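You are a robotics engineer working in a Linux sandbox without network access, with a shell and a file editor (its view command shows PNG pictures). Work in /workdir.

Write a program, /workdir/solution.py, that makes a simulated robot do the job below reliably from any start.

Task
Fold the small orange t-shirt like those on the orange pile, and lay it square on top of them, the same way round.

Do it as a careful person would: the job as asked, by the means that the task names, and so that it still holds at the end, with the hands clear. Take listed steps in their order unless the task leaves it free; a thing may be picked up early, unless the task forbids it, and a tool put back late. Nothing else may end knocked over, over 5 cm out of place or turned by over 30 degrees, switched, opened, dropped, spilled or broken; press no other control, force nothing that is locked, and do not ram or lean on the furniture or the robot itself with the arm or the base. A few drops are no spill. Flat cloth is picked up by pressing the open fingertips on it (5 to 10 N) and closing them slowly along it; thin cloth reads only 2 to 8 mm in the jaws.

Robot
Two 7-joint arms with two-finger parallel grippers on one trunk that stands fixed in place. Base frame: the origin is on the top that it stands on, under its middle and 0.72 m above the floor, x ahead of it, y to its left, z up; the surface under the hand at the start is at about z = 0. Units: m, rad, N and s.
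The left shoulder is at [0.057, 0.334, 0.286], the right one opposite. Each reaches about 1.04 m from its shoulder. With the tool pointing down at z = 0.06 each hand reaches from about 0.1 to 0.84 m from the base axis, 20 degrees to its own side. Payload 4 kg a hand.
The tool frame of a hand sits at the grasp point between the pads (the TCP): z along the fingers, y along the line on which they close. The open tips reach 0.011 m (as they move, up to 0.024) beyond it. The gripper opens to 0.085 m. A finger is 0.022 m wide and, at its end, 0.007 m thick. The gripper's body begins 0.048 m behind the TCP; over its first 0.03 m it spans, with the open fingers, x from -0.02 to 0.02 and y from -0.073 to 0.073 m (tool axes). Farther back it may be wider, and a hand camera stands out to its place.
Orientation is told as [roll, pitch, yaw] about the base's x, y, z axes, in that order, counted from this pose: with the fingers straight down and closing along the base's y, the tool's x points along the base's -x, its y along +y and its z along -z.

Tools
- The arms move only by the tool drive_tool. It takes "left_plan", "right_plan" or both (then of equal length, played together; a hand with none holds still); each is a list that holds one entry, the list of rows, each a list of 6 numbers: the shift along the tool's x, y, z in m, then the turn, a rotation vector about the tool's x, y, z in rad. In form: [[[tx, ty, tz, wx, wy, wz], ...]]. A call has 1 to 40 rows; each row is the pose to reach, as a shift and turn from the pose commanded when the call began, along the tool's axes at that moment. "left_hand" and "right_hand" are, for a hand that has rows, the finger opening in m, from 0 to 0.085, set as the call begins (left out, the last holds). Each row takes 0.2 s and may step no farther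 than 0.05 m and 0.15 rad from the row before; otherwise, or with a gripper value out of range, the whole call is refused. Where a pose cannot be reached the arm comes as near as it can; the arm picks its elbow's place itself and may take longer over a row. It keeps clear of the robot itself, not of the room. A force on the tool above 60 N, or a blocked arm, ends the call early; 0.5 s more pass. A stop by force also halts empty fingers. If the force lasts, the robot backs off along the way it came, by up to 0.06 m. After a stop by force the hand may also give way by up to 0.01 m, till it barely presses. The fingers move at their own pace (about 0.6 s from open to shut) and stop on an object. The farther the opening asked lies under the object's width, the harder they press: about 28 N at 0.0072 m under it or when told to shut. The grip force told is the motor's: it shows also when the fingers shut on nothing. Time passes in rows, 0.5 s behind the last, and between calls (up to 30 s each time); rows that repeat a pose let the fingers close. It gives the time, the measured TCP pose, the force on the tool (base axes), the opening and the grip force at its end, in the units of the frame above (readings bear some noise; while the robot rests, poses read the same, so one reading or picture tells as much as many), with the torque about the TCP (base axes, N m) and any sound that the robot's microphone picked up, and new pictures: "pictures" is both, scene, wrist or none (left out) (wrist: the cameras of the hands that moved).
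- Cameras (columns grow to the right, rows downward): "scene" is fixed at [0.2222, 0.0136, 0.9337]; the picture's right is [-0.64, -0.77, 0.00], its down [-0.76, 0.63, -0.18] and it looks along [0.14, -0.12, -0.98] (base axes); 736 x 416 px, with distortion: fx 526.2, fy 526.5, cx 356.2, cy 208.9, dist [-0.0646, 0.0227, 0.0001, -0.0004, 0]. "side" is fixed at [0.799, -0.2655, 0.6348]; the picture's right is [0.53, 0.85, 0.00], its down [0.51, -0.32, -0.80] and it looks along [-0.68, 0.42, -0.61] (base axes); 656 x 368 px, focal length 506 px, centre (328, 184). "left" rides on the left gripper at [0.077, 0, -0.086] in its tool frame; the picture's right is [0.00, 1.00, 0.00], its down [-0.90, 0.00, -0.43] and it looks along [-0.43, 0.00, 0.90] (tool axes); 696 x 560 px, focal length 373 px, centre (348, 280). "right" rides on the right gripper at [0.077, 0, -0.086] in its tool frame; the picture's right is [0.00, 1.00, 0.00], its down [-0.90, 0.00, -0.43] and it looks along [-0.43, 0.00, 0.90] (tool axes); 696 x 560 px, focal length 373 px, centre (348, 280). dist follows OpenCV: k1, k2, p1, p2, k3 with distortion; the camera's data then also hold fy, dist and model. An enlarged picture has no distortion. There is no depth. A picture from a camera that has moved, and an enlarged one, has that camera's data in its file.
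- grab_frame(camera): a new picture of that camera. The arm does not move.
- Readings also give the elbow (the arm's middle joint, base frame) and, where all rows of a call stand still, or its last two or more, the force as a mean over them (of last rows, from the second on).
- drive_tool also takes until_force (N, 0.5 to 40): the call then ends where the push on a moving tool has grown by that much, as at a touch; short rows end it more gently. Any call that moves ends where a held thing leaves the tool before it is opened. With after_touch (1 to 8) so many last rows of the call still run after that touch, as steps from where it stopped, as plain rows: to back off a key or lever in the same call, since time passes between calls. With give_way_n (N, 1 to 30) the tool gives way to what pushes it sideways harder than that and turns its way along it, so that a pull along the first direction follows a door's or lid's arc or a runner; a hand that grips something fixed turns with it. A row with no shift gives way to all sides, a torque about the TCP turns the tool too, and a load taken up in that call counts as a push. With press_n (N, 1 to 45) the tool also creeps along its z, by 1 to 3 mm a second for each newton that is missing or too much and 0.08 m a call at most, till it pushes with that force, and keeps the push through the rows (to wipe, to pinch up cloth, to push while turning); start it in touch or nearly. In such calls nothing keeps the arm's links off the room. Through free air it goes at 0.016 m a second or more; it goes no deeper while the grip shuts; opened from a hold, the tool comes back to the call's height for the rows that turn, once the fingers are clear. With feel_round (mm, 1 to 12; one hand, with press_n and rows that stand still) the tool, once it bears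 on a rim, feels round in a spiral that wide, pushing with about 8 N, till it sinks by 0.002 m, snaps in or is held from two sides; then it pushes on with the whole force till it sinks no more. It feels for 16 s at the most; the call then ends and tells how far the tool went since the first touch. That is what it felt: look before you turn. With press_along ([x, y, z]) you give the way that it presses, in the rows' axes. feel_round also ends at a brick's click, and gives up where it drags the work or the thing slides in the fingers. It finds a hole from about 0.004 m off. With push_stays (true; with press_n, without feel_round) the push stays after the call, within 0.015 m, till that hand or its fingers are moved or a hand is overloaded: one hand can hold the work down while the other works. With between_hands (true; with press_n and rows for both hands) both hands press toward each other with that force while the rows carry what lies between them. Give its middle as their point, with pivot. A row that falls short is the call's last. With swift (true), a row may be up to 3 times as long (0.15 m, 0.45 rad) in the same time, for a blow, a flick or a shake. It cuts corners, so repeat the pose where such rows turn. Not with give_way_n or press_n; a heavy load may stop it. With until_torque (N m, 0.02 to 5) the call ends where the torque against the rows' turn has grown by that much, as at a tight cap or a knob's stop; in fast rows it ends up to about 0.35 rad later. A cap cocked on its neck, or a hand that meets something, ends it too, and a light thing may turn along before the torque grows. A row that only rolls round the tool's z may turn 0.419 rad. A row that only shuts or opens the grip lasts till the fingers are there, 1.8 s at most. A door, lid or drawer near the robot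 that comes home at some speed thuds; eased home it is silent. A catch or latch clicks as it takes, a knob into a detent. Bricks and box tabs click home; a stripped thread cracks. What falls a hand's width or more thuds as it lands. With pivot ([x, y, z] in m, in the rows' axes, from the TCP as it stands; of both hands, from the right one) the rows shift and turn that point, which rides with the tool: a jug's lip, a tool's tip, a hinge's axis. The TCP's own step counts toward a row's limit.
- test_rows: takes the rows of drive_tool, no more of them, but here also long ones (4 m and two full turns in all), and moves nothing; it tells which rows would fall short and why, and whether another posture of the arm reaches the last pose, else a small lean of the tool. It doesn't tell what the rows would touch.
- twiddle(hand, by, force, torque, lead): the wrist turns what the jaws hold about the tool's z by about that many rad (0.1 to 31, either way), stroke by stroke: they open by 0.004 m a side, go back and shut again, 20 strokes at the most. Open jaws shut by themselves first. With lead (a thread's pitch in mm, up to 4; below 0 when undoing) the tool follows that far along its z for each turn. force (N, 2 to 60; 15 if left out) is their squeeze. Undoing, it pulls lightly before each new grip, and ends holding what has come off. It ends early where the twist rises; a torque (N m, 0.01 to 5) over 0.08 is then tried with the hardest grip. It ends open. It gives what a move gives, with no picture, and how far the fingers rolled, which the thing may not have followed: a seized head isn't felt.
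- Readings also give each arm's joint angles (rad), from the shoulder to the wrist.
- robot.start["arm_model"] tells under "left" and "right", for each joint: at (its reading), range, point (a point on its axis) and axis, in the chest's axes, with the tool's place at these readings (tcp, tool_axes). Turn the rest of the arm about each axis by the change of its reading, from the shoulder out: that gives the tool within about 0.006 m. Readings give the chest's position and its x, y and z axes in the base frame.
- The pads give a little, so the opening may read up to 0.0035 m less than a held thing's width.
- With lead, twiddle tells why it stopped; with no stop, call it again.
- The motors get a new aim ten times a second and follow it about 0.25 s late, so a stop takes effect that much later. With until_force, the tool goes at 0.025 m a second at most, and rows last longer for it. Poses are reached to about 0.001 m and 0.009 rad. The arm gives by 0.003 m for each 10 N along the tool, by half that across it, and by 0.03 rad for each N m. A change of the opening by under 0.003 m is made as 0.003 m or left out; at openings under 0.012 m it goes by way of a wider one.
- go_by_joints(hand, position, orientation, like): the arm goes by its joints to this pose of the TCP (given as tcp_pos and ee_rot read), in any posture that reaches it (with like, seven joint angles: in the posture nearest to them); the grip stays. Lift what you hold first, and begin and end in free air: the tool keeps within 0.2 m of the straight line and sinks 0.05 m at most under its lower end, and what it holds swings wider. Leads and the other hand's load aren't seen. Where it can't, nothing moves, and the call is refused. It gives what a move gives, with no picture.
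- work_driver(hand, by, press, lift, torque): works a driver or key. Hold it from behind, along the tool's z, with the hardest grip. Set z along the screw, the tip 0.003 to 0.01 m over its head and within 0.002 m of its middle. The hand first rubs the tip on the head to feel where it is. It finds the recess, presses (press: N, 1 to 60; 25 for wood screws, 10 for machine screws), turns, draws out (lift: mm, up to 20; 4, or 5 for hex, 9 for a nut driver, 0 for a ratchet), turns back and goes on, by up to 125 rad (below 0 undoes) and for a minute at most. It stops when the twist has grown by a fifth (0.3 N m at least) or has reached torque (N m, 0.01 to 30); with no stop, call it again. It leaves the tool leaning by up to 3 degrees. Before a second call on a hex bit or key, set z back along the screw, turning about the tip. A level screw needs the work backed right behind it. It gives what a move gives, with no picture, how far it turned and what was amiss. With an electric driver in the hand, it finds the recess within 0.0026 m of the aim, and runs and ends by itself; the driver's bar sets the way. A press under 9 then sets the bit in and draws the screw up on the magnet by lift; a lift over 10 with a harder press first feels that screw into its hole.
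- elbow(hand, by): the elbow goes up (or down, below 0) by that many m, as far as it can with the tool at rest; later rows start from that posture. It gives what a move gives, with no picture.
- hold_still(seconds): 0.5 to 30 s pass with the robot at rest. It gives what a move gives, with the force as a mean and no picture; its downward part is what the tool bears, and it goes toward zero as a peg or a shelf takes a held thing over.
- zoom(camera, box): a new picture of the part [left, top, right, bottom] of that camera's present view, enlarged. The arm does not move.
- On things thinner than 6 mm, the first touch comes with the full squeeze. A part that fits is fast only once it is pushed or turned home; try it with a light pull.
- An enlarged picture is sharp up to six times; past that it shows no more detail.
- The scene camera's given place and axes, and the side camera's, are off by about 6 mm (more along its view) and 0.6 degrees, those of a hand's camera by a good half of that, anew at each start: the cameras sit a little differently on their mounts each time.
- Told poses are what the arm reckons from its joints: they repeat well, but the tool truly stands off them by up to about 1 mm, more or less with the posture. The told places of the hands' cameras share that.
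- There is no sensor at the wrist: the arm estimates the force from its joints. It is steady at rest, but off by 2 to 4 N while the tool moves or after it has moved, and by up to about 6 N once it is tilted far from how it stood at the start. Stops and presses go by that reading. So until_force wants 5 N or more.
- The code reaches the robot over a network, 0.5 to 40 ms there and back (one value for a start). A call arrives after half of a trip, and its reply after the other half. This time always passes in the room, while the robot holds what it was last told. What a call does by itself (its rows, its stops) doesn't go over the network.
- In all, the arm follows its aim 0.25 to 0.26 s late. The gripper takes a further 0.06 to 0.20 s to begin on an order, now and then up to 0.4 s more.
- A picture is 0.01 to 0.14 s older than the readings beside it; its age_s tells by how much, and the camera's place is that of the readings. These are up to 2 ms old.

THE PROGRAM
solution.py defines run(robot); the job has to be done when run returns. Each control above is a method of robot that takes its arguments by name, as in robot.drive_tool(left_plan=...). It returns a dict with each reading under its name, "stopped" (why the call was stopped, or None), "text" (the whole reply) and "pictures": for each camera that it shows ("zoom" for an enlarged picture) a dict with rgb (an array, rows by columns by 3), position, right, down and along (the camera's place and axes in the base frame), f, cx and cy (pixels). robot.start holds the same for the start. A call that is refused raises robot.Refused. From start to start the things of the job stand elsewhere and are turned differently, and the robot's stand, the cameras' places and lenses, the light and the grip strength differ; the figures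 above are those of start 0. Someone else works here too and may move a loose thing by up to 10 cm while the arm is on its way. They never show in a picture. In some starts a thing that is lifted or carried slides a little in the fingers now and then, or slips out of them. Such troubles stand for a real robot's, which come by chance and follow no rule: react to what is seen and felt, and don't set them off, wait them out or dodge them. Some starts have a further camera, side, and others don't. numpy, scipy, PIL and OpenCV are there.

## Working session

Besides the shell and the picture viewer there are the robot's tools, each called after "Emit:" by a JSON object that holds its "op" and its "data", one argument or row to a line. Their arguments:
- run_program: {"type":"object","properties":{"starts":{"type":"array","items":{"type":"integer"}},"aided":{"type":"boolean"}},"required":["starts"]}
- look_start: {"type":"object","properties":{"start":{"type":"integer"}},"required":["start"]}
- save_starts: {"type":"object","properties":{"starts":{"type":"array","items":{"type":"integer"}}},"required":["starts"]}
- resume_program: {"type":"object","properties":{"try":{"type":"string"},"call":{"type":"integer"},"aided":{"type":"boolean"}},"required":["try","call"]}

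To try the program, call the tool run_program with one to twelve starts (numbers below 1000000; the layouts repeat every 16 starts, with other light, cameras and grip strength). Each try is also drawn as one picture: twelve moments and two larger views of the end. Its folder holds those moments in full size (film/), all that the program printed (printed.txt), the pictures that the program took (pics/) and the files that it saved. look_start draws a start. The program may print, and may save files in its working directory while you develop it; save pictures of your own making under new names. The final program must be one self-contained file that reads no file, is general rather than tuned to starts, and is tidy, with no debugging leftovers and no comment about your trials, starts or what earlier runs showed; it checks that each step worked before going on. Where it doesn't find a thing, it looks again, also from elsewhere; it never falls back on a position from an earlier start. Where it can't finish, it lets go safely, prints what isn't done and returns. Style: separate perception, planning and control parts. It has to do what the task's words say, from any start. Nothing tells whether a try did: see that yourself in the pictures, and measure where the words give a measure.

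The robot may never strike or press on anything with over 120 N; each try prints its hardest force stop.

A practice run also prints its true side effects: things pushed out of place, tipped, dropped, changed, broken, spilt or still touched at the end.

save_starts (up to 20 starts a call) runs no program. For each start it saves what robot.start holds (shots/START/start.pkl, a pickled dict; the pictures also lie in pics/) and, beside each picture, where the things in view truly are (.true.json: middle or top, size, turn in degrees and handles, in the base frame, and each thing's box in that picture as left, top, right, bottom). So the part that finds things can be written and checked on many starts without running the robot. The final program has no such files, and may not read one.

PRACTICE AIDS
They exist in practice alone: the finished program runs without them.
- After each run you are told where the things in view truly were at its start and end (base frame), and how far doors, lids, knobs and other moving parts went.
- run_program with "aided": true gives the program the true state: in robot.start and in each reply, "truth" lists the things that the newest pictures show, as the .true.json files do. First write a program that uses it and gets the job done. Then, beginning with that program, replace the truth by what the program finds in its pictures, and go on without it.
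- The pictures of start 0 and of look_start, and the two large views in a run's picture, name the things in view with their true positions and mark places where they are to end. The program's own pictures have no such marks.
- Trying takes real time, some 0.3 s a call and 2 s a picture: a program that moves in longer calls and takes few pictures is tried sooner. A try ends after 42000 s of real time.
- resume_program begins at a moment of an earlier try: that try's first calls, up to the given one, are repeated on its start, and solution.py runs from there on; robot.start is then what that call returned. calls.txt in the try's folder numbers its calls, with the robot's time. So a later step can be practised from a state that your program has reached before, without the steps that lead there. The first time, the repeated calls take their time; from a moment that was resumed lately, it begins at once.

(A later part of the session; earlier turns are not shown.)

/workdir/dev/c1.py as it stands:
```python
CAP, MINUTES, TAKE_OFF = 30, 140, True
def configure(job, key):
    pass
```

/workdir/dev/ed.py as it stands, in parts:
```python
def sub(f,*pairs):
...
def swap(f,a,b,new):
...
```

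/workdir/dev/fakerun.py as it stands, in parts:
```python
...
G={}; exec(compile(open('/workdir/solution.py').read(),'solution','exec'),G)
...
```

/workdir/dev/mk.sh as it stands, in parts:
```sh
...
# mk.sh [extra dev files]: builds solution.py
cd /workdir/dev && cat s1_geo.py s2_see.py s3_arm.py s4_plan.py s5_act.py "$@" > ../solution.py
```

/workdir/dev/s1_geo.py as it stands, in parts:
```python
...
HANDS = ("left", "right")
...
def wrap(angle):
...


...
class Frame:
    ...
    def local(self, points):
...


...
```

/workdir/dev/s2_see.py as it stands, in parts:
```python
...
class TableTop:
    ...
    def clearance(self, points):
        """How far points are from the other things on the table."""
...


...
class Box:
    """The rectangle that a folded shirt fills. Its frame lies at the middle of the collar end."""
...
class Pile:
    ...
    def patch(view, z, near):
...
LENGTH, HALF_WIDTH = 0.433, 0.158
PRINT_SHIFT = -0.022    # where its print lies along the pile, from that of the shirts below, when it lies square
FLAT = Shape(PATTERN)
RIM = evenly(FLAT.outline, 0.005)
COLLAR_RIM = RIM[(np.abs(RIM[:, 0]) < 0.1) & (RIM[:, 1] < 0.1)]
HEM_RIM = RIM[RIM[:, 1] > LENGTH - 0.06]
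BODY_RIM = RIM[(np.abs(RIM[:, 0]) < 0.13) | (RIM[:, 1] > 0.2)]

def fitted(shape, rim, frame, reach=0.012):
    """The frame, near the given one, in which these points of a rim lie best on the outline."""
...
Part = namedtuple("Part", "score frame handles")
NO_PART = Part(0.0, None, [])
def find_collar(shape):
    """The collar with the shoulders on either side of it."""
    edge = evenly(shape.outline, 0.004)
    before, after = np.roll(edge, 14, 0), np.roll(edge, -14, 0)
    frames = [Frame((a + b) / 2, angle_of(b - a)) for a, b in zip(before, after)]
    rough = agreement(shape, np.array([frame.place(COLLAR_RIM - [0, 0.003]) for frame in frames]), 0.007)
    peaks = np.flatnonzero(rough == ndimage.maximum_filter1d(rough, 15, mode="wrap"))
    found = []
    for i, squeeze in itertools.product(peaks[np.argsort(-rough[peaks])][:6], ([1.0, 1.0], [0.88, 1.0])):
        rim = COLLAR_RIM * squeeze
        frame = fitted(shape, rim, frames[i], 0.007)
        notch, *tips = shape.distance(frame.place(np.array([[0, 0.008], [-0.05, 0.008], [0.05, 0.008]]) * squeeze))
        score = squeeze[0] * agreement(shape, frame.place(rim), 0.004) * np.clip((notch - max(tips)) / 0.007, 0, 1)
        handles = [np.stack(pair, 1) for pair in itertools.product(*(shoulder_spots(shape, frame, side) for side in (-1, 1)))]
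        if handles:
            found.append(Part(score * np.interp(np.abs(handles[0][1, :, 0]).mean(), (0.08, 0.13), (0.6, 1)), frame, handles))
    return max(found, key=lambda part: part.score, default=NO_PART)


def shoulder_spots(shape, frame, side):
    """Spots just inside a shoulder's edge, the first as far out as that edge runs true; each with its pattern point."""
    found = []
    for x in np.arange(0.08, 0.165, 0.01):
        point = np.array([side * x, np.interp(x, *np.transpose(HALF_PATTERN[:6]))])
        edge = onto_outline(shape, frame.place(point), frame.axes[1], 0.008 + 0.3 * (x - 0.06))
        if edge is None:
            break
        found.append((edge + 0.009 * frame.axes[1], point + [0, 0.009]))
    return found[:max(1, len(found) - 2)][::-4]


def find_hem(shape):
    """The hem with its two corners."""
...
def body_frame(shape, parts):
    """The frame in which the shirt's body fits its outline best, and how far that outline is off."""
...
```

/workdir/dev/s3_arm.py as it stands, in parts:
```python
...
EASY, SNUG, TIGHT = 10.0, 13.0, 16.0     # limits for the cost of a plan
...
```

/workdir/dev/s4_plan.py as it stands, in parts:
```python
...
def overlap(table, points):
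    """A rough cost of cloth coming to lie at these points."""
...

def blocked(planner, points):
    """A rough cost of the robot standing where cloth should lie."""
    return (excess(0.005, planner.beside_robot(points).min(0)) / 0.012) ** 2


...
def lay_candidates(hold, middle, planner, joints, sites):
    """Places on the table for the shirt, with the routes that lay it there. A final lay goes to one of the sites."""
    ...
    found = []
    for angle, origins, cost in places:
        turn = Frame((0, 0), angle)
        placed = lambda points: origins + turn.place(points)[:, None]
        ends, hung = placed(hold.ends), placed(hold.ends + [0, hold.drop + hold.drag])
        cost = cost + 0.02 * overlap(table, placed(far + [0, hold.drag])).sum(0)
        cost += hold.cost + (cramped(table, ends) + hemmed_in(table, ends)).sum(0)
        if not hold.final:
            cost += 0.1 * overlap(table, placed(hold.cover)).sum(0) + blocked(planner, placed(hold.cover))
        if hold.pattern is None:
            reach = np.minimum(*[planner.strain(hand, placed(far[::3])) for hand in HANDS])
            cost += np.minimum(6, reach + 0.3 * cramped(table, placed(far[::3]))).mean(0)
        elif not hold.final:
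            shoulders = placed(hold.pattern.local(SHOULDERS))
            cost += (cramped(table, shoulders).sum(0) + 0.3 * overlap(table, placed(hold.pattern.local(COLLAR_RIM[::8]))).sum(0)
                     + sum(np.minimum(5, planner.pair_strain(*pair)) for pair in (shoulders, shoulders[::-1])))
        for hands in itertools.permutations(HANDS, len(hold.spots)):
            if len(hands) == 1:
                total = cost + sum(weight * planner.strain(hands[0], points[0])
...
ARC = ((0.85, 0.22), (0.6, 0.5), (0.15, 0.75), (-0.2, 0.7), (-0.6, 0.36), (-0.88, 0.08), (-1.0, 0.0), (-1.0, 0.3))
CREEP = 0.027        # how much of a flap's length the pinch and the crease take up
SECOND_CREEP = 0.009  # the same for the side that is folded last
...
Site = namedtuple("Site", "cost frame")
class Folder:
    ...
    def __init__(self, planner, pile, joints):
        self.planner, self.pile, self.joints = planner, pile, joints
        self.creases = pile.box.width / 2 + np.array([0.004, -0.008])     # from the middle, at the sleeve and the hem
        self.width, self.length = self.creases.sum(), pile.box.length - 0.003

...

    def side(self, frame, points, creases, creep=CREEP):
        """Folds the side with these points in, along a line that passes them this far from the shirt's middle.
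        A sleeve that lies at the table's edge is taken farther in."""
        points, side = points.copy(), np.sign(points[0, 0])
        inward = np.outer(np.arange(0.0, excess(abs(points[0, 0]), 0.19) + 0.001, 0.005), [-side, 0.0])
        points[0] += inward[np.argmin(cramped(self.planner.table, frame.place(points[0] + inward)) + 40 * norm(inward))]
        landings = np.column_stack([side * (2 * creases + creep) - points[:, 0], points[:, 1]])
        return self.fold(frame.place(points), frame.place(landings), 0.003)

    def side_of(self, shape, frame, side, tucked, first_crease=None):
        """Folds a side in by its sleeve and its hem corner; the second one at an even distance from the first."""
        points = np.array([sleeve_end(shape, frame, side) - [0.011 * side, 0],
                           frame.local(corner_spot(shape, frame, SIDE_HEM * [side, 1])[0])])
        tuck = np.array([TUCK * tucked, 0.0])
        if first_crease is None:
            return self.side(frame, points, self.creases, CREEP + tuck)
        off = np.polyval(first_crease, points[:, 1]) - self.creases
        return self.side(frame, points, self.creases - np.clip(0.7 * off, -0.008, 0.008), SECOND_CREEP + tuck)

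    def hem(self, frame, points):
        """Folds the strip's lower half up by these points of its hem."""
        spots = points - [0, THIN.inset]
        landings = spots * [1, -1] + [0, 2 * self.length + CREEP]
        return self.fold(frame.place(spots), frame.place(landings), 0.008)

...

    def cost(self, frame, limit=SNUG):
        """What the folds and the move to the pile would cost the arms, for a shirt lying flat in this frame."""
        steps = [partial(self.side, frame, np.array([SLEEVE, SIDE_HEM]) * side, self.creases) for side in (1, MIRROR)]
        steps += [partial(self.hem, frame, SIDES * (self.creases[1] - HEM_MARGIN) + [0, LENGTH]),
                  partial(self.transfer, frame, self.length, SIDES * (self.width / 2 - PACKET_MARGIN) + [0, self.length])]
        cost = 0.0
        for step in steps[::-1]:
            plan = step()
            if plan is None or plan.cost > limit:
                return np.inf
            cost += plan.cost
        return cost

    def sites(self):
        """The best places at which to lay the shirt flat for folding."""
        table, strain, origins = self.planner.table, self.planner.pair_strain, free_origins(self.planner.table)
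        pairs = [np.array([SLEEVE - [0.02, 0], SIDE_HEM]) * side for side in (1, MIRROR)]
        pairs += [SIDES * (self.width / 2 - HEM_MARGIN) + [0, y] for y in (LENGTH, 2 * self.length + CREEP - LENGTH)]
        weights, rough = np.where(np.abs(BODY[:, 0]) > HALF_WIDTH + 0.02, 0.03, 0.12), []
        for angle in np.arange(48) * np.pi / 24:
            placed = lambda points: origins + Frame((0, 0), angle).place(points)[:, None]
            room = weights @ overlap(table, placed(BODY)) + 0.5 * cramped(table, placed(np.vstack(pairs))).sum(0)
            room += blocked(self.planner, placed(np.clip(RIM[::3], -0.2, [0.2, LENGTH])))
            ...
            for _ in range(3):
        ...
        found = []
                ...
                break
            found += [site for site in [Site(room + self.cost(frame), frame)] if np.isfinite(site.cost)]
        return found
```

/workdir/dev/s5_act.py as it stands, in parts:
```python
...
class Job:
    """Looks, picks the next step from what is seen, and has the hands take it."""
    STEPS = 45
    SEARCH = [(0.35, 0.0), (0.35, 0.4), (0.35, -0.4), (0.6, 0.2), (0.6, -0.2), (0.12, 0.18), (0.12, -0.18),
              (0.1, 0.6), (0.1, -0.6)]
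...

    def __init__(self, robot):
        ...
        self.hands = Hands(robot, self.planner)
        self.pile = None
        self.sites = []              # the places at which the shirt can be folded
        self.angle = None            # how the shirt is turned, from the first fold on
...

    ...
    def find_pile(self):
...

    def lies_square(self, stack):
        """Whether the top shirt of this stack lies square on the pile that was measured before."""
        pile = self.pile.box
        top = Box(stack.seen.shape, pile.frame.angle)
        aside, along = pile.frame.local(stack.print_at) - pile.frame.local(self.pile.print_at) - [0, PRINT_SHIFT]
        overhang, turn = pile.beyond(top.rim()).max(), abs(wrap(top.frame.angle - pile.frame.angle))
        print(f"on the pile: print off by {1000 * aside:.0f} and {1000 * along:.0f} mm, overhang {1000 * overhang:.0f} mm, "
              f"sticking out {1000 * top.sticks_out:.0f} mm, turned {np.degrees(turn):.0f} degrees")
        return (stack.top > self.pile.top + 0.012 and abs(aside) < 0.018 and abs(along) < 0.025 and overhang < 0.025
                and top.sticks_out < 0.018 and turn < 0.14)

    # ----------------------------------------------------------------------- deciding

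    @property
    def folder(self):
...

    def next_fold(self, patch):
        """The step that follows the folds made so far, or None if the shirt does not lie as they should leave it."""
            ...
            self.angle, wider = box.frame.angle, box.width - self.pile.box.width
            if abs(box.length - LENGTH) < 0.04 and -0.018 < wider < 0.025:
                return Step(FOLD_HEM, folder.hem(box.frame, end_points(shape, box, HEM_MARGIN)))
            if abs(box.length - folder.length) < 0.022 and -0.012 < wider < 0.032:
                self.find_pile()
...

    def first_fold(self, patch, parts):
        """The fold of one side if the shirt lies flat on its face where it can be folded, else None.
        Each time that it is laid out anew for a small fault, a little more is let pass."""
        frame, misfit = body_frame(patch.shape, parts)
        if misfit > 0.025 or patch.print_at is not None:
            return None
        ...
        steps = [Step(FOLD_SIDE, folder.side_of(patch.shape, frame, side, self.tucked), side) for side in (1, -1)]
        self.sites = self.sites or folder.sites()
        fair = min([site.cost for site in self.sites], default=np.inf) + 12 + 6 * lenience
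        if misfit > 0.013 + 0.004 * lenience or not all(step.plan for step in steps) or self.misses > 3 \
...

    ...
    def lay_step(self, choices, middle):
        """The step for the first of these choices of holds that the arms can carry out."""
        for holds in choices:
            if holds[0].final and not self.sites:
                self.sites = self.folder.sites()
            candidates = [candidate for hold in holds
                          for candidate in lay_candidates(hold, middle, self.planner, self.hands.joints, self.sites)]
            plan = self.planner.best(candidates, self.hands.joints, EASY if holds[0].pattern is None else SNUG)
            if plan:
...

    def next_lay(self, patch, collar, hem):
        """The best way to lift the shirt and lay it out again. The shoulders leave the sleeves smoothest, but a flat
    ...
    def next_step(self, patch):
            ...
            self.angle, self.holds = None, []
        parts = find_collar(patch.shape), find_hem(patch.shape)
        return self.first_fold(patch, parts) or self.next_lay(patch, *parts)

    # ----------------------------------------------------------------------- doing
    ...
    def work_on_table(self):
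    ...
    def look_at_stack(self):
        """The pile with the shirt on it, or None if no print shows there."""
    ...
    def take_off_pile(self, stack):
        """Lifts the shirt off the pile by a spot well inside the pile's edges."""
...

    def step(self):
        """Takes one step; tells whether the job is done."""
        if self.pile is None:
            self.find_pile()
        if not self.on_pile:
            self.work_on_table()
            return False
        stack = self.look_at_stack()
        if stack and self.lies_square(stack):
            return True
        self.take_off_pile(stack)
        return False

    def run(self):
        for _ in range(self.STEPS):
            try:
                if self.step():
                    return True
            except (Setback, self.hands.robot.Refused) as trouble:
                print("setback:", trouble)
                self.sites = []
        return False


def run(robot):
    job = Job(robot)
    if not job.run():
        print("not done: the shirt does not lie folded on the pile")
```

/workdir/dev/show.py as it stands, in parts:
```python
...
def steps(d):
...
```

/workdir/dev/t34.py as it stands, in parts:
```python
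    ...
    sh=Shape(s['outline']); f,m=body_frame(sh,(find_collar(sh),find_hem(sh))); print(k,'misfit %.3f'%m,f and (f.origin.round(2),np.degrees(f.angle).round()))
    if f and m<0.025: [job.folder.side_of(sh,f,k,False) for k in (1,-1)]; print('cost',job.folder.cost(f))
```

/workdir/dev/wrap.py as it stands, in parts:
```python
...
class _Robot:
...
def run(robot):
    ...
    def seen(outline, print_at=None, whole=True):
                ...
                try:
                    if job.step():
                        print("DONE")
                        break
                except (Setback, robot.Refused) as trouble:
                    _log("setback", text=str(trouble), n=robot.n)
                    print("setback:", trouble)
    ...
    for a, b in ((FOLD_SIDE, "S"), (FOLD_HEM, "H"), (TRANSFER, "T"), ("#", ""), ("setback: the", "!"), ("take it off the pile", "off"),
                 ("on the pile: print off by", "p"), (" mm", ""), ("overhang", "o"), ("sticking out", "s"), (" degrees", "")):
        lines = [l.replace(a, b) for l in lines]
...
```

```bash
cd /workdir/dev; export OMP_NUM_THREADS=1 OPENBLAS_NUM_THREADS=1; cat > e24.py <<'E'
from ed import *
sub('s2_see.py','PRINT_SHIFT = -0.022 ','PRINT_SHIFT = -0.015 ',
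'''HEM_RIM = RIM[RIM[:, 1] > LENGTH - 0.06]
''','''TOP_RIM = RIM[(np.abs(RIM[:, 0]) < 0.15) & (RIM[:, 1] < 0.1)]
HEM_RIM = RIM[RIM[:, 1] > LENGTH - 0.06]
''','''        handles = [np.stack(pair, 1) for pair in itertools.product(*(shoulder_spots(shape, frame, side) for side in (-1, 1)))]
        if handles:
''','''        handles = shoulder_handles(shape, frame)
        if handles:
''','''def shoulder_spots(shape, frame, side):''','''def collar_by_body(shape, frame):
    """The collar of a shirt that lies nearly flat in this frame, however rumpled the collar itself is."""
    frame = fitted(shape, TOP_RIM, frame, 0.025)
    handles = shoulder_handles(shape, frame)
    return Part(0.5, frame, handles) if handles else NO_PART


def shoulder_handles(shape, frame):
    return [np.stack(pair, 1) for pair in itertools.product(*(shoulder_spots(shape, frame, side) for side in (-1, 1)))]


def shoulder_spots(shape, frame, side):''')
swap('s4_plan.py','CREEP = 0.027 ','HEM_MARGIN','''# How much of a flap's length the pinch and the crease take up: of the first side, the second side and the hem.
FIRST_CREEP, SECOND_CREEP, HEM_CREEP = 0.022, 0.014, 0.027
TUCK = 0.009         # and how much more of a sleeve that has hung down and lies tucked in
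LAY_CREEP = 0.02     # how much farther than the fingers the pinched cloth comes to lie
HEM_SHORT = 0.08     # how much shorter than the packet its hem's layer hangs
PACKET_DRAG = 0.075  # how far the packet trails as it is laid
''')
sub('s4_plan.py','np.array([0.004, -0.008])','np.array([0.0, -0.008])','creep=CREEP','creep=FIRST_CREEP','self.creases, CREEP + tuck','self.creases, FIRST_CREEP + tuck',
'[0, 2 * self.length + CREEP]','[0, 2 * self.length + HEM_CREEP]','2 * self.length + CREEP - LENGTH','2 * self.length + HEM_CREEP - LENGTH','np.clip(0.7 * off, -0.008, 0.008)','np.clip(0.5 * off, -0.008, 0.008)',
'''def blocked(planner, points):''','''def brushing(table, points):
    """A further cost where cloth at these points would drag other things along."""
    return 0.3 * (table.clearance(points) < 0.02)


def blocked(planner, points):''',
'''            cost += 0.1 * overlap(table, placed(hold.cover)).sum(0) + blocked(planner, placed(hold.cover))
''','''            cost += 0.1 * overlap(table, placed(hold.cover)).sum(0) + blocked(planner, placed(hold.cover))
            cost += brushing(table, placed(np.vstack([hold.cover, far + [0, 0.7 * hold.drag]]))).sum(0)
''','def sites(self):','def sites(self, limit):','Site(room + self.cost(frame), frame)','Site(room + self.cost(frame, limit), frame)','def cost(self, frame, limit=SNUG):','def cost(self, frame, limit):')
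swap('s5_act.py','    def lies_square','    # ---','''    def lies_square(self, stack):
        """Whether the top shirt of this stack lies square on the pile that was measured before."""
        frame = self.pile.box.frame
        top, (before, after) = Box(stack.seen.shape, frame.angle), (frame.local(p.seen.shape.outline) for p in (self.pile, stack))
        overhang = np.array([before.min(0) - after.min(0), after.max(0) - before.max(0)])
        aside, along = frame.local(stack.print_at) - frame.local(self.pile.print_at) - [0, PRINT_SHIFT]
        larger, turn = overhang.sum(0).max(), abs(wrap(top.frame.angle - frame.angle))
        print(f"on the pile: print off by {1000 * aside:.0f} and {1000 * along:.0f} mm, larger by {1000 * larger:.0f} mm, "
              f"overhang {1000 * overhang.max():.0f} mm, sticking out {1000 * top.sticks_out:.0f} mm, "
              f"turned {np.degrees(turn):.0f} degrees")
        return (stack.top > self.pile.top + 0.012 and abs(aside) < 0.02 and abs(along) < 0.025 and larger < 0.027
                and overhang.max() < 0.024 and top.sticks_out < 0.015 and turn < 0.12)

''')
sub('s5_act.py','''    STEPS = 45
''','''    STEPS, ATTEMPT = 50, 14      # how many steps the job may take, and how many a fresh attempt needs
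''','''        self.pile = None
''','''        self.steps_left, self.done = self.STEPS, False
        self.pile = None
''','''    def next_fold(self, patch):''','''    def folding_sites(self):
        """The places at which the shirt can be folded. If there is none, more is asked of the arms."""
        self.sites = self.sites or self.folder.sites(SNUG)
        if not self.sites:
            self.planner.barred = {hand: [] for hand in HANDS}
            self.sites = self.folder.sites(TIGHT)
        return self.sites

    def next_fold(self, patch):''',
'''    def first_fold(self, patch, parts):''','''    def first_fold(self, patch, frame, misfit):''','''        frame, misfit = body_frame(patch.shape, parts)
        if misfit > 0.025''','''        if misfit > 0.025''','''        self.sites = self.sites or folder.sites()
        fair = min([site.cost for site in self.sites], default=np.inf)''','''        fair = min([site.cost for site in self.folding_sites()], default=np.inf)''',
'''        """The step for the first of these choices of holds that the arms can carry out."""
        for holds in choices:
            if holds[0].final and not self.sites:
                self.sites = self.folder.sites()
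            candidates = [candidate for hold in holds
                          for candidate in lay_candidates(hold, middle, self.planner, self.hands.joints, self.sites)]
''','''        """The step for the first of these choices of holds that the arms can carry out and have not failed at twice."""
        failed = self.misses // 2 % max(1, len(choices))
        for holds in choices[failed:] + choices[:failed]:
            sites = self.folding_sites() if holds[0].final else []
            candidates = [candidate for hold in holds
                          for candidate in lay_candidates(hold, middle, self.planner, self.hands.joints, sites)]
''','''        parts = find_collar(patch.shape), find_hem(patch.shape)
        return self.first_fold(patch, parts) or self.next_lay(patch, *parts)
''','''        collar, hem = find_collar(patch.shape), find_hem(patch.shape)
        frame, misfit = body_frame(patch.shape, (collar, hem))
        if misfit < 0.03 and collar.score < 0.5:
            collar = collar_by_body(patch.shape, frame)
        return self.first_fold(patch, frame, misfit) or self.next_lay(patch, collar, hem)
''')
swap('s5_act.py','    def step(self):','def run(robot)','''    def step(self):
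        """Takes one step. A shirt that lies badly on the pile is taken off only while another attempt can be made."""
        self.steps_left -= 1
        if self.pile is None:
            self.find_pile()
        if not self.on_pile:
            return self.work_on_table()
        stack = self.look_at_stack()
        self.done = stack is not None and self.lies_square(stack)
        if self.done or self.steps_left < self.ATTEMPT:
            self.steps_left = 0
        else:
            self.take_off_pile(stack)

    def run(self):
        while self.steps_left > 0:
            try:
                self.step()
            except (Setback, self.hands.robot.Refused) as trouble:
                print("setback:", trouble)
                self.sites = []
        return self.done


''')
sub('s5_act.py','''    job = Job(robot)
    if not job.run():
        print("not done: the shirt does not lie folded on the pile")''','''    print("done" if Job(robot).run() else "not done: the shirt does not lie neatly folded and square on the pile")''')
sub('wrap.py','''                    if job.step():
                        print("DONE")
                        break
''','''                    job.step()
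                    if job.steps_left <= 0:
                        print("DONE" if job.done else "GAVE UP")
                        break
''','("overhang", "o")','("overhang", "o"), ("larger by", "l")')
E
python e24.py; grep -n "CREEP\|\.sites(\|\.cost(" s*.py; cat fakerun.py; ./mk.sh wrap.py c1.py
```

```text
s4_plan.py:201:FIRST_CREEP, SECOND_CREEP, HEM_CREEP = 0.022, 0.014, 0.027
s4_plan.py:203:LAY_CREEP = 0.02     # how much farther than the fingers the pinched cloth comes to lie
s4_plan.py:232:    def side(self, frame, points, creases, creep=FIRST_CREEP):
s4_plan.py:247:            return self.side(frame, points, self.creases, FIRST_CREEP + tuck)
s4_plan.py:249:        return self.side(frame, points, self.creases - np.clip(0.5 * off, -0.008, 0.008), SECOND_CREEP + tuck)
s4_plan.py:254:        landings = spots * [1, -1] + [0, 2 * self.length + HEM_CREEP]
s4_plan.py:264:            ends = box.frame.place(spots * MIRROR + [0, (box.length - length) / 2 - LAY_CREEP])
s4_plan.py:290:        pairs += [SIDES * (self.width / 2 - HEM_MARGIN) + [0, y] for y in (LENGTH, 2 * self.length + HEM_CREEP - LENGTH)]
s4_plan.py:306:            found += [site for site in [Site(room + self.cost(frame, limit), frame)] if np.isfinite(site.cost)]
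s5_act.py:317:        self.sites = self.sites or self.folder.sites(SNUG)
s5_act.py:320:            self.sites = self.folder.sites(TIGHT)
s5_act.py:352:                or folder.cost(frame, SNUG + 1 + lenience) >= fair:
sim.py:119:    import lib; lib.CREEP=-0.008
import sys,os; sys.path.insert(0,'/workdir/dev')
import sim
n=int(sys.argv[1]); os.makedirs(f'/tmp/fr{n}',exist_ok=True); os.chdir(f'/tmp/fr{n}')
if os.path.exists('log.pkl'): os.remove('log.pkl')
G={}; exec(compile(open('/workdir/solution.py').read(),'solution','exec'),G)
r=sim.Sim(n); r.single=True
ns=G['Job'].next_step
def spy(self,patch):
    s=ns(self,patch); r.single=s.name=='lay it out'; return s
G['Job'].next_step=spy
G['CREEP']=float(os.environ.get('CREEP',0.0)); G['CAP']=int(sys.argv[2]); G['run'](r); print(n,r.t,r.warn[:4])
```

```bash
cd /workdir/dev; export OMP_NUM_THREADS=1 OPENBLAS_NUM_THREADS=1; python - <<'E'
from ed import *
sub('s5_act.py','-0.018 < wider < 0.025','-0.022 < wider < 0.02','-0.012 < wider < 0.032','-0.016 < wider < 0.028')
sub('fakerun.py',"G['CREEP']=float(os.environ.get('CREEP',0.0));","G['FIRST_CREEP']=G['SECOND_CREEP']=G['HEM_CREEP']=float(os.environ.get('CREEP',0.0));")
E
./mk.sh wrap.py c1.py; sed -i 's/job.folder.cost(f))/job.folder.cost(f,SNUG))/' t34.py; (UP=1 AT=195,.3,.22 timeout 280 python fakerun.py 4 7 | tail -3) & (timeout 550 python t49.py 018 1011 1013 1023 | cut -c1-700); wait
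```

```text
S | S | collar | collar | collar | S | S
4 254.46149461637802 []
11 0:tip 0>tip 0 | 1:tip 0>tip 0 | 2:ends 6>ends 5 | 3:tip 0>tip 0 | 4:ends 13>ends 13 | 5:tip 0>tip 0 | 6:ends 11>ends 11 | 7:hem 9>hem 9 | 8:hem 9>hem 9 | 9:hem 5>hem 6 | 10:hem 5>collar 4 | 11:tip 0>collar 4 | 12:tip 0>tip 0 | 13:ends 15>ends 15 | 14:collar 8>collar 8 | 15:a side 0>a si 0 | 16:a side 0>a si 0 | 17:the he 2>the  2 | 18:lay it 1>t on 1 || sites 75°[ 0.6  -0.08] 2.4; 105°[0.6  0.06] 2.5; 16
13 0:tip 12>tip 12 | 1:tip 0>tip 0 | 2:ends 11>ends 11 | 3:collar 40>collar 44 | 4:collar 41>collar 45 | 5:tip 0>tip 0 | 6:ends 3>ends 9 | 7:collar 27>collar 32 | 8:hem 34>hem 34 | 9:a side 2>a si 2 | 10:a side 1>a si 1 | 11:tip 0>tip 10 | 12:ends 4>ends 9 | 13:tip 0>tip 0 | 14:ends 7>ends 10 | 15:collar 34>collar 42 | 16:hem 45>hem 55 | 17:collar 33>collar 39 || sites 322°[ 0.12 -0.3 ] 18.1; 315°[ 0.12 -0.3 ] 21.3; 10
```

```bash
cd /workdir/dev; export OMP_NUM_THREADS=1 OPENBLAS_NUM_THREADS=1; python - <<'E'
from show import *
for n in (1013,1023,1022,1026):
    S,L=steps(f'../runs/018_start{n}'); print(n,[(s.get('short','')[:6],round(s.get('cpu',0)),round(s['clock']/60)) for s in S])
E
(CREEP=0.008 UP=1 AT=195,.3,.22 timeout 400 python fakerun.py 4 7 | tail -3) & (time timeout 550 python t49.py 018 1023 | cut -c1-700); wait
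```

```text
1013 [('tip', 10, 1), ('tip', 2, 13), ('ends', 7, 21), ('collar', 140, 30), ('collar', 134, 34), ('tip', 172, 38), ('ends', 5, 52), ('collar', 0, 64), ('hem', 2, 73), ('fold a', 5, 82), ('fold a', 0, 87), ('tip', 3, 91), ('ends', 5, 101), ('tip', 2, 110), ('ends', 7, 117), ('collar', 3, 124), ('hem', 7, 131), ('collar', 4, 138), ('', 0, 152)]
1023 [('tip', 2, 1), ('tip', 2, 11), ('ends', 8, 20), ('collar', 166, 30), ('fold a', 4, 53), ('fold a', 0, 82), ('fold t', 1, 91), ('lay it', 3, 108)]
1022 [('tip', 2, 1), ('tip', 2, 10), ('ends', 7, 19), ('tip', 3, 29), ('tip', 2, 36), ('ends', 7, 47), ('collar', 87, 60), ('collar', 1, 72), ('hem', 1, 81), ('collar', 1, 89), ('hem', 0, 99), ('fold a', 3, 106), ('fold a', 0, 110), ('fold t', 1, 114), ('lay it', 2, 118)]
1026 [('tip', 2, 1), ('tip', 2, 10), ('ends', 8, 19), ('collar', 80, 27), ('fold a', 2, 37), ('fold a', 0, 41), ('fold t', 1, 49), ('lay it', 2, 57)]
S | S | collar | collar | S | S | collar
4 256.78480050086654 []
23 0:tip 3>tip 4 | 1:tip 1>tip 1 | 2:ends 18>ends 18 | 3:collar 17>collar 18 | 4:a side 7>hem 25 | 5:a side 1>tip 0 | 6:the he 12>tip 1 | 7:lay it 7>tip 3 || sites 195°[0.2  0.34] 12.2; 202°[0.16 0.32] 14.5; 15
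real	4m10.539s
user	4m2.173s
sys	0m2.998s
```

```bash
cd /workdir/dev; ls; wc -l s*.py; cat mk.sh
```

```text
c1.py
c2.py
data.py
e1.py
e10.py
e11.py
e12.py
e13.py
e14.py
e15.py
e16.py
e17.py
e18.py
e19.py
e2.py
e20.py
e21.py
e22.py
e23.py
e24.py
e3.py
e4.py
e5.py
e6.py
e7.py
e8.py
e9.py
ed.py
fake.py
fakerun.py
kin.py
lib.py
lib0.py
mk.sh
mont.py
o1.txt
o2.txt
old
op.py
p_ctl0.py
p_fit.py
p_glide.py
p_head.py
p_kin.py
p_start.py
pp.py
rl.py
s1_geo.py
s2_see.py
s3_arm.py
s4_plan.py
s5_act.py
show.py
sim.py
sq.py
stack.py
t1.py
t10.py
t11.py
t12.py
t13.py
t14.py
t15.py
t16.py
t17.py
t18.py
t19.py
t2.py
t20.py
t21.py
t22.py
t23.py
t24.py
t25.py
t26.py
t27.py
t28.py
t29.py
t3.py
t30.py
t31.py
t32.py
t33.py
t34.py
t35.py
t36.py
t37.py
t38.py
t39.py
t4.py
t40.py
t41.py
t42.py
t43.py
t44.py
t45.py
t46.py
t47.py
t48.py
t49.py
t5.py
t50.py
t51.py
t52.py
t53.py
t54.py
t55.py
t56.py
t57.py
t58.py
t59.py
t6.py
t60.py
t61.py
t62.py
t63.py
t64.py
t65.py
t66.py
t67.py
t68.py
t69.py
t7.py
t70.py
t8.py
t9.py
tfit.py
tl.py
viz.py
wrap.py
   195 s1_geo.py
   381 s2_see.py
   377 s3_arm.py
   307 s4_plan.py
   478 s5_act.py
    32 show.py
   137 sim.py
    10 sq.py
     3 stack.py
  1920 total
#!/bin/bash
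# mk.sh [extra dev files]: builds solution.py
cd /workdir/dev && cat s1_geo.py s2_see.py s3_arm.py s4_plan.py s5_act.py "$@" > ../solution.py
```

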